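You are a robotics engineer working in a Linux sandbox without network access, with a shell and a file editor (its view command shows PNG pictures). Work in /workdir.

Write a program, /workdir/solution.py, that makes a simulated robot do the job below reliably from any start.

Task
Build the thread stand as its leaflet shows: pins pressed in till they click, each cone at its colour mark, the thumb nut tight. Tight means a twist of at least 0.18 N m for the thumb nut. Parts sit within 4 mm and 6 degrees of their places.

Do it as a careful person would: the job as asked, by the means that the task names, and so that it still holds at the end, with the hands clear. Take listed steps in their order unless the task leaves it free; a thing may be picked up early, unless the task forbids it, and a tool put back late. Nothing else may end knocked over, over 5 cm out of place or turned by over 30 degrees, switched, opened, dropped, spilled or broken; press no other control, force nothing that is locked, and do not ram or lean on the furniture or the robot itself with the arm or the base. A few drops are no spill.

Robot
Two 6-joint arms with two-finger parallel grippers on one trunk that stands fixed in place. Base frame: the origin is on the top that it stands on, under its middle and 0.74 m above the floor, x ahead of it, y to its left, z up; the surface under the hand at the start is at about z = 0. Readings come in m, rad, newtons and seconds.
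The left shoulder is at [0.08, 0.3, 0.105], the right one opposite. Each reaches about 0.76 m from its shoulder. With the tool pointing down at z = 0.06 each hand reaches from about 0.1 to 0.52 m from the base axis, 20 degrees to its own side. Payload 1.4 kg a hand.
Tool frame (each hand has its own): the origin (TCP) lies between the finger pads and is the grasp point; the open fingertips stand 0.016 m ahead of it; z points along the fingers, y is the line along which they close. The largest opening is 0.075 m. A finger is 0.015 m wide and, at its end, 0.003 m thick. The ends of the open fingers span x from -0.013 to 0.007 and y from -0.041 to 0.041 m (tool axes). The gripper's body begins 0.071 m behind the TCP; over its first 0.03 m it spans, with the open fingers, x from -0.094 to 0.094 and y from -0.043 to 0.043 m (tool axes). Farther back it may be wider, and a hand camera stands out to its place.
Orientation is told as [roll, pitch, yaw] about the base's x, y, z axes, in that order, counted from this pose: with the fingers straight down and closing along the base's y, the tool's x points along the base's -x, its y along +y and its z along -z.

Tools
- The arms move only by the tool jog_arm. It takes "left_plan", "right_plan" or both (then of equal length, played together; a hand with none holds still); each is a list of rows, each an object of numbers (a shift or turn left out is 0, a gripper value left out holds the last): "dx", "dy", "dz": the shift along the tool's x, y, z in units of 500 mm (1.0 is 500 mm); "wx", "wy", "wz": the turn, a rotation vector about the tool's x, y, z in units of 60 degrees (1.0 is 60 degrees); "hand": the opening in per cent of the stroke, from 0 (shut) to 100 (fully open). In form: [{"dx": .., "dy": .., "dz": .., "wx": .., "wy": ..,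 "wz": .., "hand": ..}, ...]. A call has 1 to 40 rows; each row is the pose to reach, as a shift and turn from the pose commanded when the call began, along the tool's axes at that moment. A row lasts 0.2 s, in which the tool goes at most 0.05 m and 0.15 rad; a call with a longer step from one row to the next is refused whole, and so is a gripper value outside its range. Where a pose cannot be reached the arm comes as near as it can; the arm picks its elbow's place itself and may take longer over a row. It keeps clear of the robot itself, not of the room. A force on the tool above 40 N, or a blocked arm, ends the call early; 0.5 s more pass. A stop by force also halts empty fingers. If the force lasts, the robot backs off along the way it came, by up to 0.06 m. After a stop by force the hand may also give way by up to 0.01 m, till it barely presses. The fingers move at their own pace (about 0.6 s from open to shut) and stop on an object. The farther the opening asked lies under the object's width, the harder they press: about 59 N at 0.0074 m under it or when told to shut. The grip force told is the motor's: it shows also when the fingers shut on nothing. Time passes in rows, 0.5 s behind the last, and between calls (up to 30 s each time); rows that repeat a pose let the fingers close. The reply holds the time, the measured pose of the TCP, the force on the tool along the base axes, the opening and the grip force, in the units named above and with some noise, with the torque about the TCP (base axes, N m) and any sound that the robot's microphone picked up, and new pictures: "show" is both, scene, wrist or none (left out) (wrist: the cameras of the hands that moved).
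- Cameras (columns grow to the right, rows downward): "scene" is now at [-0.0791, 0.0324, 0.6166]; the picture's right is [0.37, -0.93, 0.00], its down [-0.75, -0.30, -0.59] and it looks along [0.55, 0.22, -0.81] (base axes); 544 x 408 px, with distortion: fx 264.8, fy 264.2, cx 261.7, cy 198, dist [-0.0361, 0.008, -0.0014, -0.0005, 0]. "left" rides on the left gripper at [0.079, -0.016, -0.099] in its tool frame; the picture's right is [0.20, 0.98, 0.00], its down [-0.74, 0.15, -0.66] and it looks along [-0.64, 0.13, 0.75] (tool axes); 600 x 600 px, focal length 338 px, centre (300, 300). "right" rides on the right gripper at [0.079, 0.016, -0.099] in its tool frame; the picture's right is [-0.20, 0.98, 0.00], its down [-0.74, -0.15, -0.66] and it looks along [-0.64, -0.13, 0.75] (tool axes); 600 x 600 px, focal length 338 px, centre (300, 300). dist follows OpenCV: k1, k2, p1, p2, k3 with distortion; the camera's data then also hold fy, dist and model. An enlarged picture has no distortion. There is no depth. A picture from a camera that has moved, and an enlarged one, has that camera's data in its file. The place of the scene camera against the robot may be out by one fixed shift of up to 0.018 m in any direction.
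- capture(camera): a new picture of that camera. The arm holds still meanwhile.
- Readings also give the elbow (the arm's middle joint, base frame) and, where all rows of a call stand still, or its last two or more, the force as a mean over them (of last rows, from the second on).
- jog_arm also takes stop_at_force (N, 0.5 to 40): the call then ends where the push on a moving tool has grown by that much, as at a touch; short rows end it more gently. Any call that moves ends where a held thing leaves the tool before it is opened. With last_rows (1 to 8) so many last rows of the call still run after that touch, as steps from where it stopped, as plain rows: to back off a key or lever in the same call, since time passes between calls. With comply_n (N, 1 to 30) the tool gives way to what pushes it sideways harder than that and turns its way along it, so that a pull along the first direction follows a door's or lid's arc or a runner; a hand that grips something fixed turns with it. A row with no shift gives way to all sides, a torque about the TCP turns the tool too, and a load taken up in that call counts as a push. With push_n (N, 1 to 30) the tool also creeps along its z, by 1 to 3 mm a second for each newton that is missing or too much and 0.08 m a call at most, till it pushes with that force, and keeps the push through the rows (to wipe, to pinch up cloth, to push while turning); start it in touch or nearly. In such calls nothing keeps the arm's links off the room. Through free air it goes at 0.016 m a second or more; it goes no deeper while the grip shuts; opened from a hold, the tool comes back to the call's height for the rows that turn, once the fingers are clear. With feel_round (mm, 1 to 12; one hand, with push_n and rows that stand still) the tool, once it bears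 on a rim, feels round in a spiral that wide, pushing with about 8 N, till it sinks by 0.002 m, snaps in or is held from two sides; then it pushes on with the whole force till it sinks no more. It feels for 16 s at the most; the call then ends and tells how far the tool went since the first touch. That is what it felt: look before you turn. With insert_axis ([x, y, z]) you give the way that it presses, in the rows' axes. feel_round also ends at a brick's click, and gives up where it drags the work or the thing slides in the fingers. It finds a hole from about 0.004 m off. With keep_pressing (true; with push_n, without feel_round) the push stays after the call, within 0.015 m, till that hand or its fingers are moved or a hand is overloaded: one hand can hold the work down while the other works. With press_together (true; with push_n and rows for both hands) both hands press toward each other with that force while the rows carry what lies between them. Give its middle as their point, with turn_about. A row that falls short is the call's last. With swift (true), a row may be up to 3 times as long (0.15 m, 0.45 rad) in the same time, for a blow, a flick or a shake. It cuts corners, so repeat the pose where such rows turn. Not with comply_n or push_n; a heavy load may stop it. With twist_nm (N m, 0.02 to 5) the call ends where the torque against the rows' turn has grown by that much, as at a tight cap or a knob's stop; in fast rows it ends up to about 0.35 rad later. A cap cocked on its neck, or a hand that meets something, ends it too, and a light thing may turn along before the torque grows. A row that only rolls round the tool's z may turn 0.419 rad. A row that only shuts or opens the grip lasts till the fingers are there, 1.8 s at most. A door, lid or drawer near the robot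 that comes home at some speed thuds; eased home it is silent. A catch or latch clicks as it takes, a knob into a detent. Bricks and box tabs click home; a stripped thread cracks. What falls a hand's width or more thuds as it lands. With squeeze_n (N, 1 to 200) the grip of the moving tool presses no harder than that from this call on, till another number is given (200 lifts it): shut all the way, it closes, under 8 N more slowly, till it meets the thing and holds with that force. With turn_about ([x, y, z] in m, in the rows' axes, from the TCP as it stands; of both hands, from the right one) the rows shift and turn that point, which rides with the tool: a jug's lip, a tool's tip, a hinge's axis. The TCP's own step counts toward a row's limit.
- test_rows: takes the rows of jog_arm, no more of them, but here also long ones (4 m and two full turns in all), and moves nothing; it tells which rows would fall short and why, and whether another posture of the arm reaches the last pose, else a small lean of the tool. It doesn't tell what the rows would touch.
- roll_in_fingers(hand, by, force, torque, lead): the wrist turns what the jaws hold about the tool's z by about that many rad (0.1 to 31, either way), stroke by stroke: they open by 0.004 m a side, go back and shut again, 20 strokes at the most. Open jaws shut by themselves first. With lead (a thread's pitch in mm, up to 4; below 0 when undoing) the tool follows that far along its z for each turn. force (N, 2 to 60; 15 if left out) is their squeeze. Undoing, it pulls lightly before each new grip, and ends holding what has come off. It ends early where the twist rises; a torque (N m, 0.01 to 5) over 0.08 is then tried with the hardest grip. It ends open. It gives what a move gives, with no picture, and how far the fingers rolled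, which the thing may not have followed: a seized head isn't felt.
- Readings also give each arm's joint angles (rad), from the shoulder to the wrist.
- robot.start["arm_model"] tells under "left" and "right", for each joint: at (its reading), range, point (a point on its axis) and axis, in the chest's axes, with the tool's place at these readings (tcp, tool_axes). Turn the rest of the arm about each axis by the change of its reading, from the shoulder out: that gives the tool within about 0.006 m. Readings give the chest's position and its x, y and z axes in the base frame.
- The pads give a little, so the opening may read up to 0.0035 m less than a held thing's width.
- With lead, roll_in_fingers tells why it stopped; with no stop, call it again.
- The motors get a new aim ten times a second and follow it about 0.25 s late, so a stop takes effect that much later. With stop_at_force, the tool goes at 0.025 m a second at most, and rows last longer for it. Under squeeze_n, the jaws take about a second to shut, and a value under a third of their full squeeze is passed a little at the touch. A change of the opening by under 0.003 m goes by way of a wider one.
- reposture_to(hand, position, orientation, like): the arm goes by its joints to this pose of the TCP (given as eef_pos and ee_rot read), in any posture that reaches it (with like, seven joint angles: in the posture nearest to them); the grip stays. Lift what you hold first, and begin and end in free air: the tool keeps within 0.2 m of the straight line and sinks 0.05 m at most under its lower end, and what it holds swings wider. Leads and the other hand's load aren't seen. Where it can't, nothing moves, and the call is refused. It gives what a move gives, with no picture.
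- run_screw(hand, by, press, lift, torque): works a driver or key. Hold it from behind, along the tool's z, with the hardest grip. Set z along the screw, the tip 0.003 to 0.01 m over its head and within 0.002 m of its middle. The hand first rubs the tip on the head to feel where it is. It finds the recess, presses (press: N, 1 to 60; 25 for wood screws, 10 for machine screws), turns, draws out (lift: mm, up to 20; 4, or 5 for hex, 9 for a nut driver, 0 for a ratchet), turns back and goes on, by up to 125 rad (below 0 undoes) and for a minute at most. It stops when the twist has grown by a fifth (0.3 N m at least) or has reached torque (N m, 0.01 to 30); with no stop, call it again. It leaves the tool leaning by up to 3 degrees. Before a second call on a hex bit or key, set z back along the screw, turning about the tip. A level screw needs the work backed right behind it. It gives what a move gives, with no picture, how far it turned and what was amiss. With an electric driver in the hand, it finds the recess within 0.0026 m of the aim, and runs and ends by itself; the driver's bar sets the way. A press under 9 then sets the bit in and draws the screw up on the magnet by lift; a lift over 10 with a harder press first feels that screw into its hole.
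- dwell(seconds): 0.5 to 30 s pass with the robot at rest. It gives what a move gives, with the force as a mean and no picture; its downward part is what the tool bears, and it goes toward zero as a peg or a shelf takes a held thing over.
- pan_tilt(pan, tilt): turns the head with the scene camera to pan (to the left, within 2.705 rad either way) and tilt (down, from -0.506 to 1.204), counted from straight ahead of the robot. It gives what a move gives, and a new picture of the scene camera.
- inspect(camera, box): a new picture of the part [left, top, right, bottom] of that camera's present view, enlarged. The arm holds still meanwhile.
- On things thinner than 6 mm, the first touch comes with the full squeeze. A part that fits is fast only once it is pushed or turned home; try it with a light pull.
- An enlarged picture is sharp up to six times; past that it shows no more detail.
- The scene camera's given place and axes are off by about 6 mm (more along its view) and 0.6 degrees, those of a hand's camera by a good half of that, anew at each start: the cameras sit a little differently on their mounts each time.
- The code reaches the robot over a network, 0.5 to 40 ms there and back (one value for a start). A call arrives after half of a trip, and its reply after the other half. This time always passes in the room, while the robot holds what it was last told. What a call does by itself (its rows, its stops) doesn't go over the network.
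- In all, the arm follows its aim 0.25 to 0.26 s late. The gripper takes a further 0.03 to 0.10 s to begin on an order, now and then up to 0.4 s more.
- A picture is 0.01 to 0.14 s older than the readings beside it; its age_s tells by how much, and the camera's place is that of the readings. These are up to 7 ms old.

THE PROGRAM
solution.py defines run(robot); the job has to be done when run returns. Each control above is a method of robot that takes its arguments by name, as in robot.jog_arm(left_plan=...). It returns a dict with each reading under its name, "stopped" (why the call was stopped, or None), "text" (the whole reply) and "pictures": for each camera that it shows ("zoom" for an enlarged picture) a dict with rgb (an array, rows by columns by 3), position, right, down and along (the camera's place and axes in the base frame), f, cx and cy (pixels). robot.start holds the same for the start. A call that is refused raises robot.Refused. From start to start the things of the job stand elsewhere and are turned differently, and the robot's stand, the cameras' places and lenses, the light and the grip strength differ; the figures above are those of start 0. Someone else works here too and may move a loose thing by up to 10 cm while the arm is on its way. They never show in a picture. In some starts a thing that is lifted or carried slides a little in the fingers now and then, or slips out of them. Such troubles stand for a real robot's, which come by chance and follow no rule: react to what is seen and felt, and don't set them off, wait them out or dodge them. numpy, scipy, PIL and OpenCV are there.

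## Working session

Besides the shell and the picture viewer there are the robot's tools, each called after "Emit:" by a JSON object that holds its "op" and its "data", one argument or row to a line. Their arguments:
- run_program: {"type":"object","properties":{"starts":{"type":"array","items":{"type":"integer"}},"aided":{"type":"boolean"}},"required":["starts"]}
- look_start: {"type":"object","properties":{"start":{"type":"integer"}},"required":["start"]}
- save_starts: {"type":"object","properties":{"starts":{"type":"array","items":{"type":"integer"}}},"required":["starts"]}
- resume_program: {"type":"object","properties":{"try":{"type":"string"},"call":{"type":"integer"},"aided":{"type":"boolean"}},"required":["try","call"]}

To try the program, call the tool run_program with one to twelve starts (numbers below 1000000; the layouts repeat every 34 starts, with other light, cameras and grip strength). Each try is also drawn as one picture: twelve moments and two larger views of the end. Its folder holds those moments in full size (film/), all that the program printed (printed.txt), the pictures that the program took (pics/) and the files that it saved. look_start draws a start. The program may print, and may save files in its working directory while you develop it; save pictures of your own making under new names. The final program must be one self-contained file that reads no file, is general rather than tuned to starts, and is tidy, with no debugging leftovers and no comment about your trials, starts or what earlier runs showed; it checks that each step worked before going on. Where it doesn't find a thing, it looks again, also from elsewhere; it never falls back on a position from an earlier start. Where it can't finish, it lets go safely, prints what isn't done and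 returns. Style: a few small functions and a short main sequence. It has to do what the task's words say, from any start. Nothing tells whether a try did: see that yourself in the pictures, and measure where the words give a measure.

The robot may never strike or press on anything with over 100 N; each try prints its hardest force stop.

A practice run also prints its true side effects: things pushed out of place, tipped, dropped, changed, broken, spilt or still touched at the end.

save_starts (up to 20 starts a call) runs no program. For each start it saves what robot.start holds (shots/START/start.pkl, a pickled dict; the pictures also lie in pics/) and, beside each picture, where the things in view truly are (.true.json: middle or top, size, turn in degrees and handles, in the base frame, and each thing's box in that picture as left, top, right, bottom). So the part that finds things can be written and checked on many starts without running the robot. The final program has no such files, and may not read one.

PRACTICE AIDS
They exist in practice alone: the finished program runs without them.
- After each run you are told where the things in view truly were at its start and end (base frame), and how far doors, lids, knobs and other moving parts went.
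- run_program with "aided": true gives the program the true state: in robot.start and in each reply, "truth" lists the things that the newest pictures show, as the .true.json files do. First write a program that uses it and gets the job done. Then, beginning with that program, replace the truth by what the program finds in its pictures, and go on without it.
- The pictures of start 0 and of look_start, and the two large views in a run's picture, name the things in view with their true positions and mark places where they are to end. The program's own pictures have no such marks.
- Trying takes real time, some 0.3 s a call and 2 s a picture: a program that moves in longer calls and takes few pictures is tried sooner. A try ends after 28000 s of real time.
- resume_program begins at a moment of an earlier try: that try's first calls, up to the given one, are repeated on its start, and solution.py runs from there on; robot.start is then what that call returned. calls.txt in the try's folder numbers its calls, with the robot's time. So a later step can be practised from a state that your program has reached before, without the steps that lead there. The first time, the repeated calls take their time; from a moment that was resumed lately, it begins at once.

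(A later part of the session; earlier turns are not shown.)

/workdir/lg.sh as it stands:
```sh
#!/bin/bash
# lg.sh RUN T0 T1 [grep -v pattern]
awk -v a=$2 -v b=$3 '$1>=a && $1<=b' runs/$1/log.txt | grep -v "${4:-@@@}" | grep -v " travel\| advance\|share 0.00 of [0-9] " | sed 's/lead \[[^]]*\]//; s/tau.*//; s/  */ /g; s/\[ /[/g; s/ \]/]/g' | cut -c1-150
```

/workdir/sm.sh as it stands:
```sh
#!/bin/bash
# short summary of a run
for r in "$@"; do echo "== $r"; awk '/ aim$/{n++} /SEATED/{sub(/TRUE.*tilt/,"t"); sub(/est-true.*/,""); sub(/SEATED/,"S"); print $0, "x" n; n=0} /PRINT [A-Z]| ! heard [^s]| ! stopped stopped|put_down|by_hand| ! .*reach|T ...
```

```bash
cd /workdir && cat src/25_parts.py src/40_world.py
```

```text
# ---------------------------------------------------------------- the parts' make (lengths in the tables are mm)

# How the inside of an edge differs from its outside: weights on log red, log green, log blue and saturation.
DARK, LIGHT, VIVID, ANY = (-.33, -.33, -.33, 0), (.33, .33, .33, 0), (0, 0, 0, .6), (0, 0, 0, 0)
BRASS, WOOD = (.1, -.2, -.6, 0), (.5, 0, -.6, 0)
THREAD = {"yellow": (.3, .3, -.6, .1), "green": (-.5, .5, 0, .1), "red": (.6, -.6, 0, .1), "blue": (-.5, -.1, .6, .1)}

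BASE_TOP, SOCKET_TOP, RACK_TOP, BOARD_TOP = 0.018, 0.035, 0.016, 0.012
HOLES = (-0.13, -0.052, 0.052, 0.13)
MARK_Y = -0.051
RACK_PINS = [(0.035, y, 0.004) for y in (0.05, 0, -0.05, -0.1)]
RACK_MAST, RACK_BAR = (0.11, -0.085, 0.004), (0, 0.102, 0.024)


def edge(points, along, inward, shade):
    """Rows of edge points: place, direction along the edge, direction to its inside, and the shade."""
    rows = np.empty((len(points), 13))
    rows[:, :3], rows[:, 3:6], rows[:, 6:9], rows[:, 9:] = points * MM, along, inward, shade
    return rows


def line_edge(a, b, inward, shade, count):
    return edge(a + np.outer((np.arange(count) + 0.5) / max(count, 1), np.subtract(b, a)), unit(np.subtract(b, a)), inward, shade)


def circle_edge(centre, radius, shade, count, inward=-1, upward=0):
    return edge(centre + radius * ring(count), ring(count)[:, (1, 0, 2)] * (-1, 1, 0), inward * ring(count) + upward * UP, shade)


def bore(eye, radius, height, count, least_slope=0.25):
    """The end of a dark bore along the axis that faces the eye."""
    end = UP * height * (eye[2] > 0)
    return circle_edge(end, radius, DARK, count * (abs(unit(eye - end * MM)[2]) > least_slope))


def oblong_edge(centre, half_x, half_y, shade, count_x, count_y, corner=0):
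    rows = []
    for s in (1, -1):
        rows.append(line_edge(np.add(centre, (corner - half_x, s * half_y, 0)),
                              np.add(centre, (half_x - corner, s * half_y, 0)), (0, -s, 0), shade, count_x))
        rows.append(line_edge(np.add(centre, (s * half_x, corner - half_y, 0)),
                              np.add(centre, (s * half_x, half_y - corner, 0)), (-s, 0, 0), shade, count_y))
    return np.vstack(rows)


def turned_outline(eye, profile, shade, step, count=24):
    """Outline of a convex turned body, whose profile lists (z, radius), as seen from the eye."""
    eye = eye / MM
    full = np.array([(profile[0][0], 0)] + list(profile) + [(profile[-1][0], 0)], float)
    slopes = unit(np.diff(full, axis=0))
    facing = [dz * (ring(count) @ eye - r) - dr * (eye[2] - z) > 0 for (z, r), (dz, dr) in zip(full, slopes)]
    rows = []
    for k, (z, r) in enumerate(profile):
        dz, dr = slopes[k] + slopes[k + 1]
        rows.append(circle_edge(UP * z, r, shade, count, -dz, dr)[facing[k] != facing[k + 1]])
    for (z0, r0), (z1, r1), (dz, dr) in zip(profile, profile[1:], slopes[1:]):
        cosine = (r0 + dr / dz * (eye[2] - z0)) / max(norm(eye[:2]), 1e-6)
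        if abs(cosine) < 1:
            for side in (1, -1):
                out = turn(2, heading(eye) + side * np.arccos(cosine))[:, 0]
                rows.append(line_edge(out * r0 + UP * z0, out * r1 + UP * z1, -out, shade, int((z1 - z0) / step) + 1))
    return np.vstack(rows)


def block_outline(eye, centre, half, shade, counts, creases=False):
    """Outline of a block as seen from the eye, if asked with the creases between the faces that show."""
    rows, axes = [], np.diag(half).astype(float)
    for k in range(3):
        for a in (axes[k - 1], -axes[k - 1]):
            for b in (axes[k - 2], -axes[k - 2]):
                middle = centre + a + b
                least, most = np.sort(unit(np.array([a, b])) @ unit(eye / MM - middle))
                if least <= 0 < most or creases and least > 0.13:
                    rows.append(line_edge(middle - axes[k], middle + axes[k], -unit(a) - unit(b), shade, counts[k]))
    return np.vstack(rows)


def finger_edges(width):
    """Outline of the open fingers in the tool frame, as their own camera sees it."""
    corners = np.array([(7.4, 11.4, -25.4), (7.4, 7.8, -17.4), (6.8, 5.9, -9.4), (6.7, 2.9, 8.6), (6.9, 1.9, 13),
                        (6.4, 1.2, 14.4), (5.3, -0.25, 14.9), (-4.7, -0.3, 14.9), (-12.1, -0.3, 6.6),
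                        (-19, -0.3, -1.4), (-32.8, 0.6, -17.4), (-54, 1.9, -41.4)]) + [0, width / 2 / MM, 0]
    inward = np.repeat([(0, -1, 0), (-1, 0, -1), (0, 1, 0)], [4, 2, 5], axis=0)
    return np.vstack([line_edge(a * side, b * side, to * side, DARK, int(2 + norm(a - b) / 5))
                      for side in ([1, 1, 1], [1, -1, 1]) for a, b, to in zip(corners, corners[1:], inward)])


def base_edges(eye, colour):
    rows = [oblong_edge((0, 0, 35), 8.2, 6.2, DARK, 4, 3)]
    for x in np.array(HOLES) / MM:
        rows += [circle_edge((x, 0, 18), 6.2, DARK, 16), oblong_edge((x, MARK_Y / MM, 18), 20, 10, VIVID, 7, 4)]
    rim = oblong_edge((0, -8, 18), 165, 60, DARK, 20, 6, corner=14)
    return rows + [rim[((eye - rim[:, :3]) * rim[:, 6:9]).sum(1) > 0.02]]


def rack_edges(eye, colour):
    return [block_outline(eye, (0, 0, 8), (145, 125, 8), WOOD, (30, 26, 0))] + [
        circle_edge((x / MM, y / MM, 16), 6.3, DARK, 10) for x, y, _ in RACK_PINS]


def board_edges(eye, colour):
    return [block_outline(eye, (0, 0, 6), (130, 125, 6), WOOD, (26, 26, 0))]


def pin_edges(eye, colour):
    return [turned_outline(eye, [(0, 5), (1, 6), (12, 6)], DARK, 1.5, 40),
            turned_outline(eye, [(12, 4), (88, 4), (96, 2)], ANY, 3, 0)]


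def dish_edges(eye, colour):
    count = 56 * (eye[2] - 0.013 > 0.15 * norm(eye))
    return [turned_outline(eye, [(0, 29), (13, 29)], ANY, 4, 40), bore(eye, 4.6, 3.5, 16, 0.45),
            circle_edge(UP * 13, 29, LIGHT, count), circle_edge(UP * 13, 26.5, LIGHT, count, 1)]


def holder_edges(eye, colour):
    return [turned_outline(eye, [(0, 17.5), (10.5, 17.4), (40, 11.8)], DARK, 2, 56), bore(eye, 4.55, 40, 24)]


def cone_edges(eye, colour):
    rows = [turned_outline(eye, [(6, 22), (9.5, 24.5), (97.5, 18.8), (103, 14)], THREAD[colour], 3, 36),
            circle_edge(UP * 103, 14, THREAD[colour], 20, 1, -1),
            turned_outline(eye, [(0, 24.5), (2.5, 24.5)], ANY, 4, 32),
            turned_outline(eye, [(100, 14.2), (110, 13.5)], ANY, 4, 20)]
    if eye[2] - 0.11 > 0.1 * norm(eye):
        rows.append(circle_edge(UP * 110, 11, DARK, 20))
    if eye[2] < -0.1 * norm(eye):
        rows.append(circle_edge(UP * 0, 18, DARK, 28))
    return rows


def mast_edges(eye, colour):
    return [block_outline(eye, (0, 0, 102.5), (8, 6, 102.5), ANY, (8, 6, 34), creases=True),
            block_outline(eye, (0, 0, 208.5), (5, 5, 3.5), ANY, (0, 0, 4)),
            turned_outline(eye, [(212, 3), (223.5, 3), (225, 2)], ANY, 2, 16)]


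def bar_edges(eye, colour):
    face, count = 8 * (eye[2] > 0), int(abs(eye[2]) > 0.2 * norm(eye))
    rows = [block_outline(eye, (0, 0, 4), (136, 9, 4), ANY, (40, 0, 0), creases=True),
            oblong_edge(UP * face, 5.4, 5.4, DARK, 3 * count, 4 * count)]
    return rows + [circle_edge((x / MM, 0, face), 6, LIGHT, 12 * count) for x in HOLES]


def nut_edges(eye, colour):
    shade = BRASS if abs(unit(eye)[2]) > 0.35 else ANY
    wheel, collar = (turned_outline(eye, [(low, r), (high, r)], shade, 2, 4 * round(r)) for low, high, r in ((5, 15, 13.8), (0, 5, 7)))
    return [wheel, collar[collar[:, 2] < 0.004], bore(eye, 3.2, 15, 24)]


def column(heights, radii):
    return [(0, 0, z, r) for z, r in np.broadcast(heights, radii)]


# For each kind: its edges, the solids that hold it and balls (x, y, z, radius) that fill it.
KINDS = {
    "base": (base_edges, [block((-165, 165), (-68, 52), (0, 18)), block((-15, 15), (-14, 14), (18, 35))],
             [(x, -8, 10, 60) for x in (-120, 0, 120)]),
    "rack": (rack_edges, [block((-145, 145), (-125, 125), (0, 16))]
             + [block((x - 6, x + 6), (84, 120), (16, 24)) for x in (-90, 90)], column(8, 180)),
    "board": (board_edges, [block((-130, 130), (-125, 125), (0, 12))], column(6, 160)),
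    "pin": (pin_edges, [frustum(0, 6, 12, 6), frustum(12, 4, 96, 4)], column(np.linspace(6, 91, 11), 5)),
    "dish": (dish_edges, [frustum(0, 29, 13, 29)], [(x, y, 6.5, 6.5) for x, y, _ in 23 * ring(16)]),
    "holder": (holder_edges, [frustum(0, 17.5, 10, 17.4), frustum(10, 17.4, 40, 11.8)], [(x, y, 7, 7) for x, y, _ in 11 * ring(8)] + column(28, 14)),
    "cone": (cone_edges, [frustum(0, 25, 98, 18.8), frustum(98, 14.4, 110, 13.6)],
             [(x, y, 9, 9) for x, y, _ in 17 * ring(8)] + column([26, 46, 65, 82, 97], [24, 23, 21.5, 20, 17])),
    "mast": (mast_edges, [block((-8, 8), (-6, 6), (0, 205)), frustum(205, 3, 225, 3)],
             column(np.linspace(9, 217, 17), 9)),
    "bar": (bar_edges, [block((-142, 142), (-9, 9), (0, 8))],
            [(x, y, 4, 5) for x in np.linspace(-138, 138, 21) for y in (-5, 5)]),
    "nut": (nut_edges, [frustum(5, 14, 15, 14)], [(x, y, 7.5, 7.5) for x, y, _ in 7 * ring(6)]),
}


class Part:
    """A thing of the job. Its pose is kept in the frame of its parent: the room (None), a hand or another part."""

    def __init__(self, kind, colour=None):
        self.kind, self.colour = kind, colour
        self.name = f"{colour} {kind}" if colour else kind
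        self.solids = np.array(KINDS[kind][1])
        self.balls = np.array(KINDS[kind][2], float) * MM
        self.middle = (self.balls[:, :3].min(0) + self.balls[:, :3].max(0)) / 2
        self.size = (norm(self.balls[:, :3] - self.middle, axis=1) + self.balls[:, 3]).max()
        self.parent, self.anchor, self.astray, self.fitted = None, np.eye(4), False, False

    def edges(self, eye):
        """The edge rows that the part doesn't hide itself, for an eye given in the part's frame."""
        rows = np.vstack(KINDS[self.kind][0](eye, self.colour))
        if self.kind == "dish":
            return rows
        return rows[~hidden(eye, rows[:, :3] + 0.003 * unit(eye - rows[:, :3]), self.solids, -0.001)]


# ---------------------------------------------------------------- the work place as the robot knows it

SHELF = block((430, 1500), (-1500, 1500), (590, 900))
POLE = [frustum(0, 62, 25, 55), block((-110, 35), (-45, 45), (0, 480)), placed(frustum(480, 90, 720, 90), pose((-0.09, 0, 0)))]
LEAFLET = wrapped([(160, 80, 0), (160, 600, 0), (355, 80, 270), (355, 600, 270), (400, 80, 0)],
                  [(-1, 0, 0.72), (0, 1, 0), (0, -1, 0), UP, -UP, (1, 0, 0)])
FEET = {hand: [placed(frustum(0, 42, 75, 42), pose(shoulder(hand) * [1, 1, 0])),
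               placed(frustum(75, 56, 138, 52), pose(shoulder(hand) * [1, 1, 0])),
               placed(block((-37, 37), (-101, 101), (0, 8)), pose(shoulder(hand) * [1, 1, 0]))] for hand in SIDE}


def read_pose(reply, hand):
    return pose(reply[hand + "_eef_pos"], Rotation.from_euler("xyz", reply[hand + "_ee_rot"]).as_matrix() @ DOWN)


class World:
    """The robot's readings, the parts that have been found, and the pictures that tell where they are."""

    def __init__(self, robot):
        self.robot, self.belief = robot, Belief()
        self.kit = [Part(kind) for kind in ("base", "rack", "board", "mast", "bar")] + [Part("cone", colour) for colour in THREAD]
        self.kit += [Part(kind) for kind in ("holder", "dish", "pin") for _ in HOLES] + [Part("nut")]
        self.base, self.parts, self.seats, self.joints, self.widths = self.kit[0], [], [], {}, {}
        self.note(robot.start)
        self.pictures = dict(robot.start["pictures"])
        self.mounts = {hand: inv(read_pose(robot.start, hand)) @ told_pose(self.pictures[hand]) for hand in SIDE}
        self.arms = {hand: Arm(self, hand) for hand in SIDE}

    def note(self, reply):
        self.just_seen = {}
        for hand in SIDE:
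            self.joints[hand] = inverse(hand, read_pose(reply, hand))
            self.widths[hand] = reply[hand + "_grip_width"]
        return reply

    def where(self, part):
        return self.belief.where(part, self.joints)

    def middle(self, part):
        return point(self.where(part), part.middle)

    def tool(self, hand):
        return self.belief.tool(hand, self.joints[hand])

    def all(self, kind):
        return [part for part in self.parts if part.kind == kind]

    def add(self, part, anchor, sigmas, parent=None):
        """Enters a part anew, with the doubt (mm and degrees, along the parent's axes) about its middle."""
        self.belief.put(part, anchor, sigmas, parent, pose(part.middle, anchor[:3, :3].T))
        part.astray = part.fitted = False
        if part not in self.parts:
            self.parts.append(part)
        return part

    def lose(self, part):
        if part in self.parts:
            self.parts.remove(part)

    def solids(self, *but):
        """The furniture, the arms' feet, the leaflet and the parts, but for some parts and hands."""
        feet = [solid for hand in SIDE if hand not in but for solid in FEET[hand]]
        leaflet = [placed(LEAFLET, self.where(rack)) for rack in self.all("rack")]
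        parts = [placed(part.solids, self.where(part)) for part in self.parts if part not in but]
        return np.concatenate([[SHELF] + POLE + feet + leaflet] + parts)

    def view(self, name, picture):
        return View(name, picture, self.joints, self.widths, self.mounts.get(name))

    def in_sight(self, view, *but):
        """A test that tells which points of the room a view shows."""
        camera = self.belief.camera(view)
        hands = [placed(hand_solids(view.widths[hand]), self.belief.tool(hand, view.joints[hand])) for hand in SIDE]
        solids = np.concatenate([self.solids(*but)[1 + len(POLE):]] + hands)
        arms = [self.balls(hand, view.joints[hand]) for hand in SIDE if hand != view.name]
        bulky = np.r_[:len(LINK_RADII), -len(CAMERA_BALLS):0]

        def test(points):
            eye = camera[:3, 3]
            seen = view.shows(view.pixels(carry(inv(camera), points)))
            seen[seen] = ~hidden(eye, points[seen] + 0.003 * unit(eye - points[seen]), solids, 0.0006)
            for centres, radii in arms:
                seen[seen] = sight_gap(eye, points[seen], centres[bulky], 0.85 * radii[bulky]) > 0
            return seen
        return test

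    def balls(self, hand, q, width=None, load=None):
        """Balls that fill an arm where it truly is at these motor angles."""
        width = self.widths[hand] if width is None else width
        centres, radii = arm_balls(hand, q + self.belief.joint_error(hand, q), width, load)
        return carry(self.belief.footing(hand), centres), radii

    def take_in(self, view, predict, owner, edges_at, least_share, floor, stray=None):
        """Fits edges to a view and, if enough of them are found, lets the filter take in the result.

        With stray, the covariance of a move that the owner may have made, a clearly better fit farther off wins,
        unless a good view since the last move of an arm has ruled that out.
        """
        self.belief.moved_to(view.name, view.joints.get(view.name, view.told[:3, 3]))
        T, H = self.belief.linearise(predict, view.name, owner)
        covariance = H @ self.belief.P @ H.T + floor
        fit = fit_edges(view, edges_at, T, covariance)
        if fit is None:
            return None
        if stray is not None:
            own, known = H[:, self.belief.slots[owner]], self.just_seen.get(owner, np.zeros((6, 6)))
            stray = in_series(stray, known)
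            effort = 1200 if fit.share > 0.62 else 5000
            wide = fit.share < 0.92 and fit_edges(view, edges_at, T, covariance + own @ stray @ own.T, effort)
            if wide and wide.share > max(fit.share, least_share) + 0.08:
                self.belief.fade(owner, 1, stray)
                fit = wide
            if fit.share > 0.7:
                self.just_seen[owner] = known + own.T @ in_series(fit.information, covariance) @ own
        if fit.share > 0.7:
            view.claim(fit.pose, edges_at(fit.pose))
        if fit.share >= least_share:
            self.belief.update(H, fit.error, in_series(fit.information, floor))
        return fit.share

    def measure(self, view, part, stray=None, least_share=0.5):
        """Measures a part in a view. Gives the share of its edges that were found, or None if it is out of sight."""
        self.belief.rebase(part)
        in_sight, expected = self.in_sight(view, part), self.belief.where(part, view.joints)

        def edges_at(T):
            rows = part.edges(inv(T)[:3, 3])
            return rows[in_sight(carry(expected, rows[:, :3])) & view.shows(view.pixels(carry(T, rows[:, :3])))]

        return self.take_in(view, lambda: inv(self.belief.camera(view)) @ self.belief.where(part, view.joints), part,
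                            edges_at, least_share, spread([0.15, 0.15, 0.15, 0.1, 0.1, 0.1], pose(part.middle)), stray)

    def measure_fingers(self, view):
        """The open fingers show how the camera sits on its hand."""
        return self.take_in(view, lambda: inv(view.mount @ nudge(self.belief[view.name, "mount"])), None,
                            lambda T: finger_edges(view.widths[view.name]), 0.65, spread([0.9, 0.5, 0.9, 0.4, 0.4, 0.4]))

    def camera(self, name):
        if name in SIDE:
            return self.tool(name) @ self.mounts[name] @ nudge(self.belief[name, "mount"])
        return self.belief.camera(self.view(name, self.pictures[name]))

    def turn_head(self, place):
        way = place - self.camera("scene")[:3, 3]
        slope = np.clip(np.arctan2(-way[2], norm(way[:2])), 0.3, 1.15)
        self.pictures["scene"] = self.robot.pan_tilt(pan=float(heading(way)), tilt=float(slope))["pictures"]["scene"]

    def look(self, name, place=None, radius=0.07):
        """A new view of a camera: its whole picture, or an enlarged one of what lies round a place."""
        if place is None:
            return self.view(name, self.robot.capture(camera=name)["pictures"][name])
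        if name == "scene" and unit(point(inv(self.camera(name)), place))[2] < np.cos(0.35):
            self.turn_head(place)
        whole, local = self.view(name, self.pictures[name]), point(inv(self.camera(name)), place)
        half = whole.size / 2 * np.clip(2 * whole.f * radius / max(local[2], 0.01) / whole.size[1], 1 / 6, 1)
        middle = np.clip(whole.pixels(local), half, whole.size - half)
        box = np.r_[middle - half, middle + half].round().astype(int).tolist()
        return self.view(name, self.robot.inspect(camera=name, box=box)["pictures"]["zoom"])
```

```bash
cd /workdir && cat src/55_finding.py; for r in 3 10 18; do ./sm.sh 020_start$r | grep -v " S " | head -4; done
```

```text
# ---------------------------------------------------------------- finding things

# Hue (degrees) and its leeway, the range of saturation, and the range of brightness against the table's.
PAINT = {"yellow": (48, 12, 0.62, 1, 0.3, 9), "green": (130, 35, 0.4, 1, 0.12, 9), "red": (356, 13, 0.55, 1, 0.2, 9),
         "blue": (225, 20, 0.45, 1, 0.2, 9), "holder": (0, 180, 0, 0.6, 0, 0.45), "bar": (0, 180, 0, 0.6, 0, 0.5),
         "dish": (0, 180, 0, 0.3, 0.7, 9), "nut": (36, 12, 0.68, 1, 0.2, 9), "wood": (31, 14, 0.3, 0.75, 0.4, 9),
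         "base": (225, 50, 0.08, 0.45, 0.35, 0.95), "table": (0, 180, 0, 0.22, 0.5, 9),
         "pin": (0, 180, 0, 1, 0, 9), "mast": (0, 180, 0, 1, 0, 9)}
CELL = 0.004
GRID = np.moveaxis(np.mgrid[0.02:0.62:CELL, -0.95:0.95:CELL, 0:1][..., 0], 0, -1)


def painted(hsv, paint):
    hue, leeway_, low, high, dim, bright = PAINT[paint]
    return ((abs(wrap(hsv[..., 0] - hue, 360)) <= leeway_) & (hsv[..., 1] >= low) & (hsv[..., 1] <= high)
            & (hsv[..., 2] >= dim) & (hsv[..., 2] <= bright))


def top_view(world, views, height, *but):
    """The colours of the work area as seen from above, right for things at this height; NaN where it is hidden."""
    points = GRID.reshape(-1, 3) + height * UP
    hsv, off_centre = np.full(points.shape, np.nan), np.full(len(points), np.inf)
    for view in views:
        pixels = view.pixels(carry(inv(world.belief.camera(view)), points))
        off = norm(pixels - view.centre, axis=1)
        better = world.in_sight(view, *but)(points) & (off < off_centre)
        hsv[better], off_centre[better] = view.colours(pixels[better]), off[better]
    return hsv.reshape(GRID.shape)


def best_stamp(layers, yaws):
    """The level pose at which oblongs (mask, weight, x, y, half x, half y; mm) cover most of their masks."""
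    offsets = np.moveaxis(np.mgrid[-55:56, -55:56], 0, -1) * CELL / MM
    best = (-np.inf, None)
    for yaw in yaws:
        local, score = offsets @ turn(2, yaw)[:2, :2], 0
        for mask, weight, *oblong in layers:
            stamp = (abs(local - oblong[:2]) <= oblong[2:]).all(-1).astype("f4")
            score += weight * cv2.filter2D(mask.astype("f4"), -1, stamp / stamp.sum(), borderType=cv2.BORDER_CONSTANT)
        if score.max() > best[0]:
            best = (score.max(), pose(GRID.reshape(-1, 3)[score.argmax()], turn(2, yaw)))
    return best[1]


def find_slab(world, views, part):
    """Finds the base or one of the two wooden boards."""
    hsv = top_view(world, views, 0.016, part)
    wood = painted(hsv, "wood") & (ground(world, GRID) == 0)
    if part.kind == "base":
        marks = np.any([painted(hsv, colour) for colour in THREAD], axis=0) & ~wood
        layers = [(marks, 0.25, x / MM, MARK_Y / MM, 18, 8) for x in HOLES]
        layers += [(painted(hsv, "base"), 1, 0, 8, 160, 40), (marks, -1, 0, 8, 160, 40)]
        T = best_stamp(layers, np.arange(0, 360, 4) * DEG)
    elif part.kind == "rack":
        T = best_stamp([(wood, 1, 0, 0, 145, 125), (painted(hsv, "bar"), 0.4, 0, 102, 140, 9)], np.arange(-6, 7, 2) * DEG)
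    else:
        T = best_stamp([(wood, 1, 0, 0, 130, 125), (painted(hsv, "table"), -1, 0, 0, 130, 125)], np.arange(-6, 7, 2) * DEG)
    return confirm(world, views, world.add(part, T, [9, 9, 0.05, 0.02, 0.02, 2]), 0.55)


def confirm(world, views, part, least_share):
    """Keeps a newly entered part only if a view shows it there."""
    if max([world.measure(view, part, least_share=least_share) or 0 for view in views]) >= least_share:
        return True
    world.lose(part)
    return False


def stances(part):
    """The poses in which a part may rest on a level plane, with its middle over the origin."""
    lying = {"cone": 94, "holder": 100, "pin": 91.5, "mast": 90, "nut": 90}
    yaws = turn(2, np.arange(0, 360, 18 if part.size < 0.07 else 6) * DEG)
    turns = list(yaws[:30]) if part.kind == "bar" else [] if part.kind in ("pin", "mast") else [np.eye(3)]
    if part.kind in lying:
        turns += list(yaws @ turn(0, lying[part.kind] * DEG))
    if part.kind in ("dish", "holder", "nut"):
        turns += [DOWN] + list(yaws[::2] @ turn(0, (20 if part.kind == "dish" else 30) * DEG))
    poses = pose(R=np.array(turns)) @ pose(-part.middle)
    return shifted(poses, -np.outer((carry(poses, part.balls[:, :3])[..., 2] - part.balls[:, 3]).min(1), UP))


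def ground(world, places):
    """The height of the table, a board or the base under places."""
    heights = np.zeros(places.shape[:-1])
    for kind, top in (("board", BOARD_TOP), ("rack", RACK_TOP), ("base", BASE_TOP)):
        for slab in world.all(kind):
            heights[distance(places * [1, 1, 0] + 0.002 * UP, placed(slab.solids, world.where(slab))) < 0] = top
    return heights


def may_show(view, part, pixels, scale):
    """Which pixels have a part's colour, and edges around them; scale is in pixels a metre."""
    def around(mask, size):
        return view.at(cv2.blur(mask.astype("f4"), (int(size * scale) + 1,) * 2), pixels)

    coloured, edges = painted(view.hsv, part.colour or part.kind), np.hypot(*np.gradient(view.tones(1)[..., 1])) > 0.025
    if part.kind in ("dish", "pin", "mast"):
        return (around(coloured, 0.03) > 0.7) & (around(edges, 0.02) > 0.04) & (around(edges, 0.05) > 0.06)
    return (around(coloured, 0.015) > 0.6) & (around(coloured, 0.1) < 0.7)


def guesses(world, view, part, near):
    """Poses at which a view may show a part, each with a score."""
    camera, in_sight, resting = world.belief.camera(view), world.in_sight(view), stances(part)
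    places = GRID.reshape(-1, 3).copy()
    places = places if near is None else places[norm(places[:, :2] - near[:2], axis=1) < 0.8 * part.size]
    places[:, 2] = ground(world, places) + point(resting[0], part.middle)[2]
    places = places[in_sight(places)]
    local = carry(inv(camera), places)
    likely = may_show(view, part, view.pixels(local), view.f / np.median(np.r_[local[:, 2], 0.5]))
    places, found = places[likely], []
    patches = np.unique((places[:, :2] // 0.06) @ [100, 1], return_inverse=True)[1]
    for patch in (places[patches == k] for k in np.unique(patches)):
        reach, rays, tried = 0.0022 * view.f / norm(patch[0] - camera[:3, 3]), patch - camera[:3, 3], []
        for stance in resting:
            rise = point(stance, part.middle)[2]
            middles = patch + rays * (rise - point(resting[0], part.middle)[2]) / rays[:, 2:]
            middles += rays * (ground(world, middles) + rise - middles[:, 2])[:, None] / rays[:, 2:]
            poses = shifted(stance, middles - rise * UP)
            T = inv(camera) @ poses[len(poses) // 2]
            rows = part.edges(inv(T)[:3, 3])
            rows = rows[::len(rows) // 60 + 1]
            scores = edge_scores(view, rows, traced(view, T, rows)[1], inv(camera) @ poses, reach)
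            tried.append((scores.max(), poses[scores.argmax()]))
        found.append(sorted(tried, key=lambda each: -each[0])[:3] + tried[:1])
    return found


def judged(world, view, part, T):
    """Fits a part that is guessed at T to a view. Gives how well edges and colour then match, and the fitted pose."""
    camera, in_sight = world.belief.camera(view), world.in_sight(view)

    def edges_at(seen):
        rows = part.edges(inv(seen)[:3, 3])
        return rows[in_sight(carry(camera @ seen, rows[:, :3]))]

    fit = fit_edges(view, edges_at, inv(camera) @ T, spread(resting_doubt(T), pose(part.middle, T[:3, :3].T)))
    if fit is None:
        return 0, T
    eye = inv(fit.pose)[:3, 3]
    if part.kind == "dish" and abs(unit(eye)[2]) < 0.45:
        return 0, T
    match = fit.share * min(1, len(edges_at(fit.pose)) / len(part.edges(eye)) / 2 + 0.55)
    outline = KINDS[part.kind][0](eye, part.colour)[0]
    outline = outline[in_sight(carry(camera @ fit.pose, outline[:, :3]))]
    if part.kind in ("cone", "holder", "nut", "bar") and len(outline):
        pixels, normals = traced(view, fit.pose, outline)
        inside, outside = (painted(view.colours(pixels + side * normals * view.f / fit.pose[2, 3]), part.colour or part.kind)
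                           for side in (0.003, -0.003))
        match *= min(1, 0.2 + inside.mean()) * (1 - 0.5 * outside.mean())
    return match, camera @ fit.pose


def resting_doubt(T):
    return [5, 5, 1, 1.5, 1.5, 5] if abs(T[2, 2]) > 0.99 else [6, 6, 6, 7, 7, 8]


def matches(world, views, part, count, near=None):
    """The best places of a part in some views: how well each matches, the pose there, and the view."""
    found, fitted = [(each[0][0], view, each) for view in views for each in guesses(world, view, part, near)], []
    for _, view, each in sorted(found, key=lambda entry: -entry[0])[:count]:
        place = point(each[0][1], part.middle)
        if near is not None or not any(match > 0.9 and norm(point(T, part.middle) - place) < 0.02 for match, T, _ in fitted):
            fits = [judged(world, view, part, T) for _, T in each]
            fitted.append(max(((match + 0.2 * (tilt(T) < 0.1), T, view) for match, T in fits), key=lambda fit: fit[0]))
    return sorted(fitted, key=lambda entry: -entry[0])


def find_loose(world, views, parts):
    """Finds some parts that look alike, as far as the views show them, and takes a close look at each."""
    model, parts, checked = parts[0], list(parts), []
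    for match, T, view in matches(world, views, model, 6 + 5 * len(parts)):
        place = point(T, model.middle)
        if parts and match > 0.5 and distance(place, world.solids()) > 0.002 and all(norm(place - at) > 0.015 for at in checked):
            checked.append(place)
            close = world.look(view.name, place, model.size + 0.05)
            for other in world.parts:
                if distance(place, placed(other.solids, world.where(other))) < 0.03:
                    world.measure(close, other, least_share=0.7)
            for match, T, _ in matches(world, [close], model, 3, place)[:1]:
                doubt = np.multiply(resting_doubt(T), [3, 3, 1, 1, 1, 1])
                if match > 0.66 and confirm(world, [close], world.add(parts[-1], T, doubt), 0.6):
                    parts.pop()


def find_at(world, views, name, carrier, T, doubt, least_share):
    """Looks whether a missing part of this name sits at a place on another."""
    part, there = next((part for part in missing(world) if part.name == name), None), world.where(carrier) @ T
    if part and all(norm((world.where(other) - there)[:3, 3]) > 0.02 for other in world.all(part.kind)):
        confirm(world, views, world.add(part, T, doubt, carrier), least_share)


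def missing(world):
    return [part for part in world.kit if part not in world.parts]


def find(world, views):
    """Finds the parts that are not known, as far as the views show them."""
    for part in missing(world):
        if part.kind not in GRIPS:
            find_slab(world, views, part)
    for rack in world.all("rack"):
        for kind, T in [("pin", pose(place)) for place in RACK_PINS] + [("mast", pose(RACK_MAST, turn(2, np.pi / 2)))]:
            find_at(world, views, kind, rack, T, [0.3, 0.3, 0.3, 0.7, 0.7, 1], 0.5)
        find_at(world, views, "bar", rack, pose(RACK_BAR), [4, 3, 0.3, 0.3, 0.1, 1.5], 0.5)
    for seat in world.seats:
        find_at(world, views, seat.name, seat.support, seat.local, [1, 1, 4, 1.5, 1.5, 3], 0.65)
    for name in dict.fromkeys(part.name for part in missing(world) if part.kind in GRIPS):
        find_loose(world, views, [part for part in missing(world) if part.name == name])


def lookouts(world, hand):
    """Free postures in which a hand's camera looks down at the table, each with the camera's pose."""
    q = np.array([posture + [swing * SIDE[hand], 0, 0, 0, 0, roll] for posture in (TUCKED, RAISED)
                  for swing in np.arange(-1.6, 1.7, 0.4) for roll in (-1.8, -0.9, 0, 0.9, 1.8)])
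    q = q[clearance(world, hand, q, world.solids(hand)) > 0.03]
    return [] if world.arms[hand].load else zip(q, world.belief.tool(hand, q) @ world.mounts[hand])


def framed(world, hand, local):
    """Which points, given in the frame of a hand's camera, lie in its picture clear of the fingers."""
    picture = world.view(hand, world.pictures[hand])
    shares = picture.pixels(local) / picture.size
    return ((shares > 0.08) & (shares < [0.92, 0.45])).all(-1)


def shown(world, hand, camera, spots, solids):
    """Which spots the camera of a hand would show from a pose."""
    good = framed(world, hand, carry(inv(camera), spots))
    good[good] = ~hidden(camera[:3, 3], spots[good], solids, 0.004)
    return good


def watch(world, hand, place, *but):
    """Brings the camera of a free hand to where it sees a place from a new side. Tells whether it can."""
    q = np.random.default_rng(0).uniform([-1.4, -0.9, 0.7, -0.2, -0.9, -1.8], [1.4, 0.9, 2.6, 1.4, 0.9, 1.8], (15000, 6))
    q[:, 0] += heading(place - shoulder(hand))
    cameras = world.belief.tool(hand, q) @ world.mounts[hand]
    spots, rays = place + 0.012 * np.vstack([ring(4) / 2, UP]), cameras[:, :3, 3] - place
    former = unit(np.array([world.camera(name)[:3, 3] for name in ("scene", OTHER[hand])]) - place)
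    costs = abs(norm(rays, axis=1) - 0.2) + (unit(rays) @ former.T) ** 2 @ [0.3, 0.1] + q[:, 4:] ** 2 @ [0.1, 0.03]
    likely = (leeway(q) > 0.1) & framed(world, hand, carry(inv(cameras), spots)).all(1)
    busy, screens, solids = world.balls(OTHER[hand], world.joints[OTHER[hand]]), world.solids(*but), world.solids(hand)
    for k in sorted(np.flatnonzero(likely), key=costs.__getitem__):
        if (shown(world, hand, cameras[k], spots, screens).all() and sight_gap(place + rays[k], spots, *busy).min() > 0
                and min(ball_gaps(*world.balls(hand, q[k]), *busy) / 2, clearance(world, hand, q[k:k + 1], solids)[0]) > 0.032):
            with suppress(Failed):
                world.arms[hand].travel(q[k])
                return True
            break
    return False


def take_bearings(world, hand):
    """A whole view of a hand's camera, in which the fingers and the slabs tell how the arm's readings are off."""
    view = world.look(hand)
    if world.widths[hand] > 0.07:
        world.measure_fingers(view)
    for slab in world.all("base") + world.all("rack") + world.all("board"):
        world.measure(view, slab)
    return view


def overview(world):
    """Looks for the missing parts with the head's camera."""
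    park(world)
    views = [world.look("scene", np.array([x, y, 0.03]), 0.2) for y in (0.66, 0.33, 0, -0.33, -0.66) for x in (0.18, 0.45)]
    views += [world.look("scene", seat.at()[:3, 3], 0.15) for seat in world.seats if not seat.filled]
    find(world, views)
    return views


def search(world):
    """Looks for the missing parts with the head's camera, then with the hands' at what has been seen least."""
    views = overview(world) if missing(world) else []
    if not missing(world):
        return
    spots, solids = GRID[::5, ::5].reshape(-1, 3) + 0.025 * UP, world.solids()
    spots = spots[(norm(abs(spots) - shoulder("left"), axis=1) < 0.62) & (distance(spots, solids) > 0.005)]
    around = (spots[:, None] + 0.02 * ring(4)).reshape(-1, 3)
    unseen = np.where(np.any([world.in_sight(view)(around).reshape(-1, 4).all(1) for view in views], axis=0), 0.03, 1)
    unseen *= np.exp(-((spots[:, 1] - np.mean([0] + [world.middle(part)[1] for part in world.parts])) / 0.55) ** 2)
    posts = [(hand, q, shown(world, hand, camera, spots, solids)) for hand in SIDE for q, camera in lookouts(world, hand)]
    for _ in range(10):
        if missing(world) and posts:
            hand, q, good = posts.pop(np.argmax([unseen @ good for _, _, good in posts]))
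            with suppress(Failed):
                use(world, hand).travel(q)
                find(world, [take_bearings(world, hand)])
                unseen[good] *= 0.03


== 020_start3
 451.4 ! left hand out of reach, approached as far as the arm can row 21 (row 21: the arm would meet the robot's body; short by 0.
 454.7 ! left hand out of reach, approached as far as the arm can row 5 (row 5: the arm would meet the robot's body; short by 0.00
 455.7 ! left hand out of reach, approached as far as the arm can row 1 (row 1: the arm would meet the robot's body; short by 0.00
== 020_start10
 406.1 ! right hand out of reach, approached as far as the arm can row 11 (row 11: the arm would meet the robot's body; short by 0
 411.4 ! right hand out of reach, approached as far as the arm can row 12 (row 12: the arm would meet the robot's body; short by 0
 417.7 ! right hand out of reach, approached as far as the arm can row 16 (row 16: the arm would meet the robot's body; short by 0
== 020_start18
 308.4 ! right hand out of reach, approached as far as the arm can row 3 (row 3: the arm would meet the robot's body; short by 0.0
 315.4 ! right hand out of reach, approached as far as the arm can row 1 (row 1: the arm would meet the robot's body; short by 0.0
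 322.6 ! right hand out of reach, approached as far as the arm can row 1 (row 1: the arm would meet the robot's body; short by 0.0
```

```bash
cd /workdir && ./lg.sh 020_start3 436 460; grep -h "out of reach" runs/020_*/log.txt | head -2; for r in runs/020_*; do echo $r $(grep -c "out of reach" $r/log.txt); done; sed -n 95,217p src/10_geometry.py; cat snap.py
```

```text
 437.1 approach miss [0.4 -0.8 -0.7] 
 437.1 see#110 left base share 0.98 of 60 d [0.3 -0.2 0. -0. -0.1 -0.1]
 437.1 see#110 left pin share 0.68 of 50 d [-0.4 0.1 -0.1 -0.1 -0.7 -0.]
 437.1 see#110 left dish share 0.72 of 153 d [-0. 0. -0. 0. 0. 0.]
 437.1 see#111 scene base share 1.00 of 79 d [0. -0.1 0. -0. 0. -0.]
 437.1 see#111 scene pin share 0.68 of 47 d [0. -0. 0. 0. 0. 0.]
 437.1 see#111 scene dish share 0.88 of 91 d [-0.1 -0.1 0. 0. -0. -0.]
 437.1 offset [0.2 0.7 75.8] rot [0.9 0.2 0.1] TRUE [444. 191. 102.] tilt 1 yaw -26.0 est-true [-0.6 2.5 -0.1]
 437.1 lower
 441.8 slide [0. -1. -76.9] miss [1.5 0.8 -0.8] F [-0.4 -0.3 3.4] w 57.0
 441.8 let_go
 445.6 see#112 left base share 0.87 of 53 d [1.4 -1.2 -0.5 -0.1 0.1 -0.3]
 445.6 see#112 left pin share 0.80 of 44 d [-0.7 0.3 -0. -0.3 -0.9 -0.]
 445.6 see#112 left dish share 0.94 of 155 d [-0.8 -0.5 0.4 1. 0. 0.]
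 445.6 SEATED dish [-0. -0.8 0.4] TRUE [444. 190. 26.] tilt 0 yaw -26.0 est-true [-0.9 1.6 0.5]
 445.6 take left dish
 445.6 reach_for left dish
 451.4 ! left hand out of reach, approached as far as the arm can row 21 (row 21: the arm would meet the robot's body; short by 0.004 m and 0.017 rad)
 452.8 see#113 left dish share 0.88 of 176 d [0.7 0.6 -2.4 -0.6 0.9 -0.2]
 454.7 ! left hand out of reach, approached as far as the arm can row 5 (row 5: the arm would meet the robot's body; short by 0.003 m and 0.017 rad)
 454.7 approach miss [5.3 -7. -26.6] 
 454.7 see#114 left dish share 0.86 of 176 d [-0.5 -1.1 -0.1 -0.2 0.2 -0.2]
 455.7 ! left hand out of reach, approached as far as the arm can row 1 (row 1: the arm would meet the robot's body; short by 0.006 m and 0.035 rad)
 455.7 slide [0.6 -0.8 -2.7] miss [0.5 -0.9 -2.6] F [4.1 2.6 2.5] w 73.3
 455.7 see#115 left dish share 0.90 of 176 d [-0. -0. -0.1 -0. 0. -0.]
 457.0 ! left hand out of reach, approached as far as the arm can row 2 (row 2: the arm would meet the robot's body; short by 0.004 m and 0.017 rad)
 457.0 approach miss [5.3 -6. -25.5] 
 457.0 see#116 left dish share 0.90 of 176 d [-0.2 -0.1 -0. -0. 0. -0.]
 458.5 slide [0.4 -0.4 -1.7] miss [-0.5 -0.9 -0.5] F [1. -4. -2.4] w 73.3
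 458.5 see#117 left dish share 0.88 of 176 d [0.3 1.2 -0.1 0.2 -0.1 -0.1]
 459.7 ! left hand out of reach, approached as far as the arm can row 2 (row 2: the arm would meet the robot's body; short by 0.006 m and 0.035 rad)
 459.7 approach miss [5.1 -8.3 -24.9] 
 459.7 see#118 left dish share 0.84 of 176 d [0. 0.1 0.1 0. 0. -0.]
 406.1   ! right hand out of reach, approached as far as the arm can row 11 (row 11: the arm would meet the robot's body; short by 0.005 m and 0.0 rad)
 411.4   ! right hand out of reach, approached as far as the arm can row 12 (row 12: the arm would meet the robot's body; short by 0.014 m and 0.035 rad)
runs/020_start10 21
runs/020_start13 1
runs/020_start17 0
runs/020_start18 24
runs/020_start22 0
runs/020_start27 0
runs/020_start28 1
runs/020_start29 0
runs/020_start3 32
runs/020_start30 4
runs/020_start33 0
runs/020_start4 0
    return np.arccos(np.clip(T[..., 2, 2], -1, 1))


def between(A, B, shares):
    """Poses on the straight way from A to B."""
    return A @ nudge(np.outer(shares, six(inv(A) @ B)))


@cache
def ring(count):
    angles = np.arange(count) * 2 * np.pi / count
    return np.c_[np.cos(angles), np.sin(angles), np.zeros(count)]


# ---------------------------------------------------------------- the arm's make

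SIDE = {"left": 1, "right": -1}
OTHER = {"left": "right", "right": "left"}
UPPER_ARM, FOREARM, WRIST, TOOL = 0.264, np.array([0.245, 0, 0.06]), 0.074, np.array([0.044, 0, 0.1663])
LOWEST = np.array([-2.58, -1.535, 0.45, -1.535, -1.40, -2.059])
HIGHEST = np.array([2.58, 2.059, 3.054, 1.535, 1.40, 2.059])
STROKE = 0.075


def shoulder(hand):
    return np.array([0.06, 0.3 * SIDE[hand], 0.105])


def chain(hand, q):
    """Tool pose, joint places and joint axes for joint angles (..., 6)."""
    q = np.asarray(q, float)
    R0 = turn(2, q[..., 0])
    R1 = R0 @ turn(1, q[..., 1])
    R2 = R1 @ turn(1, q[..., 2] - np.pi / 2)
    R3 = R2 @ turn(1, q[..., 3] - np.pi / 2)
    R = R3 @ turn(0, q[..., 4]) @ DOWN @ turn(2, q[..., 5])
    p1 = shoulder(hand) + 0.02 * R0[..., 0]
    p2 = p1 + UPPER_ARM * R1[..., 2]
    p3 = p2 + R2 @ FOREARM
    p4 = p3 - WRIST * R3[..., 2]
    places = np.stack([p1 - 0.02 * R0[..., 0], p1, p2, p3, p4, p4], -2)
    axes = np.stack([R0[..., 2], R0[..., 1], R0[..., 1], R0[..., 1], R3[..., 0], R[..., 2]], -2)
    return pose(p4 + R @ TOOL, R), places, axes


def forward(hand, q):
    return chain(hand, q)[0]


def jacobian(hand, q):
    T, places, axes = chain(hand, q)
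    return np.vstack([np.cross(axes, T[:3, 3] - places).T, axes.T])


def inverse(hand, T):
    """Joint angles for tool poses; a pose out of reach gives an elbow angle outside its range."""
    R = T[..., :3, :3]
    w = T[..., :3, 3] - R @ TOOL - shoulder(hand)
    swing = heading(w)
    local = turn(2, -swing) @ R
    sway = np.arcsin(np.clip(local[..., 1, 2], -1, 1))
    pitch = np.arctan2(-local[..., 0, 2], -local[..., 2, 2])
    roll = heading((np.swapaxes(turn(1, pitch) @ turn(0, sway) @ DOWN, -1, -2) @ local)[..., 0])
    out = np.hypot(w[..., 0], w[..., 1]) - 0.02 + WRIST * np.sin(pitch)
    high = w[..., 2] + WRIST * np.cos(pitch)
    fore = norm(FOREARM)
    bend = np.arccos(np.clip((out ** 2 + high ** 2 - UPPER_ARM ** 2 - fore ** 2) / (2 * UPPER_ARM * fore), -1, 1))
    lift = np.arctan2(out, high) - np.arctan2(fore * np.sin(bend), UPPER_ARM + fore * np.cos(bend))
    elbow = bend + np.arctan2(FOREARM[2], FOREARM[0])
    return np.stack([swing, lift, elbow, pitch + np.pi - lift - elbow, sway, roll], -1)


def leeway(q):
    """How far the joints are from the ends of their ranges, and the wrist from the arm's upright axis."""
    a, b, c = np.moveaxis(np.cumsum(q[..., 1:4], -1), -1, 0)
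    out = 0.02 + UPPER_ARM * np.sin(a) + FOREARM[0] * np.sin(b) - FOREARM[2] * np.cos(b) + WRIST * np.sin(c)
    return np.minimum(np.minimum(q - LOWEST, HIGHEST - q).min(-1), (out - 0.07) * 6)


def weight_torques(T, places, axes):
    """Rough torques of the arm's own weight about its joints."""
    middles = np.concatenate([(places[..., 1:5, :] + places[..., 2:6, :]) / 2,
                              point(T, [-0.03, 0, -0.09])[..., None, :]], -2)
    weights = np.triu(np.ones((6, 5)), -1) * [12.7, 9.8, 4.4, 3.4, 6.9]
    levers = weights @ middles - weights.sum(1)[:, None] * places
    return (np.cross(levers, -UP) * axes).sum(-1)


def finger_balls():
    """Balls (x, y, z, radius) that fill the finger on the +y side of the shut gripper."""
    balls = []
    for z, thick, back, count in ((14.3, 3.4, -7, 3), (8, 5, -12, 3), (0, 7, -20, 4), (-10, 9, -29, 4),
                                  (-22, 13, -39, 4), (-36, 19, -52, 4), (-52, 26, -70, 4), (-66, 30, -97, 5)):
        balls += [(x, thick / 2, z, thick / 2) for x in np.linspace(8 - thick * 0.45, back + thick * 0.45, count)]
    return np.array(balls) * MM


FINGER_BALLS = finger_balls()
BODY_BALLS = np.array([(x, y, -81, 14) for x in (-84, -64, -44, -24, -4) for y in (-33, -11, 11, 33)]
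                      + [(-44, 0, -115, 33), (-44, 0, -145, 33), (-84, 0, -103, 20)]) * MM
CAMERA_BALLS = np.array([(0, 5, -124, 11), (20, 8, -121, 11), (40, 11, -119, 11), (60, 14, -116, 11),
                         (87, 17, -110, 23)]) * MM
LINK_RADII = np.array([48, 48, 48, 48, 62, 44, 40, 40, 40, 40, 46, 42, 48]) * MM


def hand_balls(hand, width):
    finger = FINGER_BALLS + [0, width / 2, 0, 0]
    return np.vstack([finger, finger * [1, -1, 1, 1], BODY_BALLS, CAMERA_BALLS * [1, -SIDE[hand], 1, 1]])


def arm_balls(hand, q, width, load=None):
    """Centres (..., N, 3) and radii of balls that fill the links, then the hand, then its load."""
    T, places, axes = chain(hand, q)
    p1, p2, p3, p4 = (places[..., k, :] for k in (1, 2, 3, 4))
    links = [p1 + (p2 - p1) * share for share in (0.1, 0.32, 0.55, 0.78, 1)]
    links += [p2 + (p3 - p2) * share for share in (0.22, 0.38, 0.54, 0.7, 0.85, 1)]
    links += [p4, p4 + 0.066 * axes[..., 4, :]]
    local = hand_balls(hand, width)
    if load is not None:
        local = np.vstack([local, load])
    return np.concatenate([np.stack(links, -2), carry(T, local[:, :3])], -2), np.r_[LINK_RADII, local[:, 3]]


import lib
from lib import *
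def load(run,n):
    d=f'/workdir/runs/{run}/ov/{n:03d}';S=pickle.load(open(d+'.pkl','rb'))
    class R: start=pickle.load(open('/workdir/shots/0/start.pkl','rb'))
    W=World(R);B=W.belief;ob=lambda i:W.kit[i] if isinstance(i,int) else i
    W.joints,W.widths,W.mounts,B.x,B.last_seen_from=S['joints'],S['widths'],S['mounts'],S['x'],S['last'];B.slots={ob(k):x for k,x in S['slots'].items()}
    L=np.zeros((len(B.x),)*2);L[np.tril_indices(len(L))]=S['L'];B.P=L@L.T;W.parts=[ob(i) for i in S['parts']]
    for p,(a,b,c,e) in zip(W.kit,S['kit']): p.parent,p.anchor,p.astray,p.fitted=ob(a),b,c,e
    W.pictures={k:{**x,'rgb':np.zeros(x['rgb'],'u1')} for k,x in S['pics'].items()}
    for a in W.arms.values(): a.command=a.q.copy()
    return W,W.view(S['name'],{**S['pic'],'rgb':cv2.imread(d+'_raw.jpg')[...,::-1].copy()})
def draw(W,v,p,P=None,im=None,c=(0,255,0)):
    im=(255*(np.arange(256)/255)**.75).astype('u1')[v.rgb] if im is None else im
    P=W.belief.where(p,v.joints) if P is None else P;T=inv(W.belief.camera(v))@P;rows=p.edges(inv(T)[:3,3]);rows=rows[W.in_sight(v,p)(carry(P,rows[:,:3]))]
    dots(im,v.pixels(carry(T,rows[:,:3])),c);return im
```

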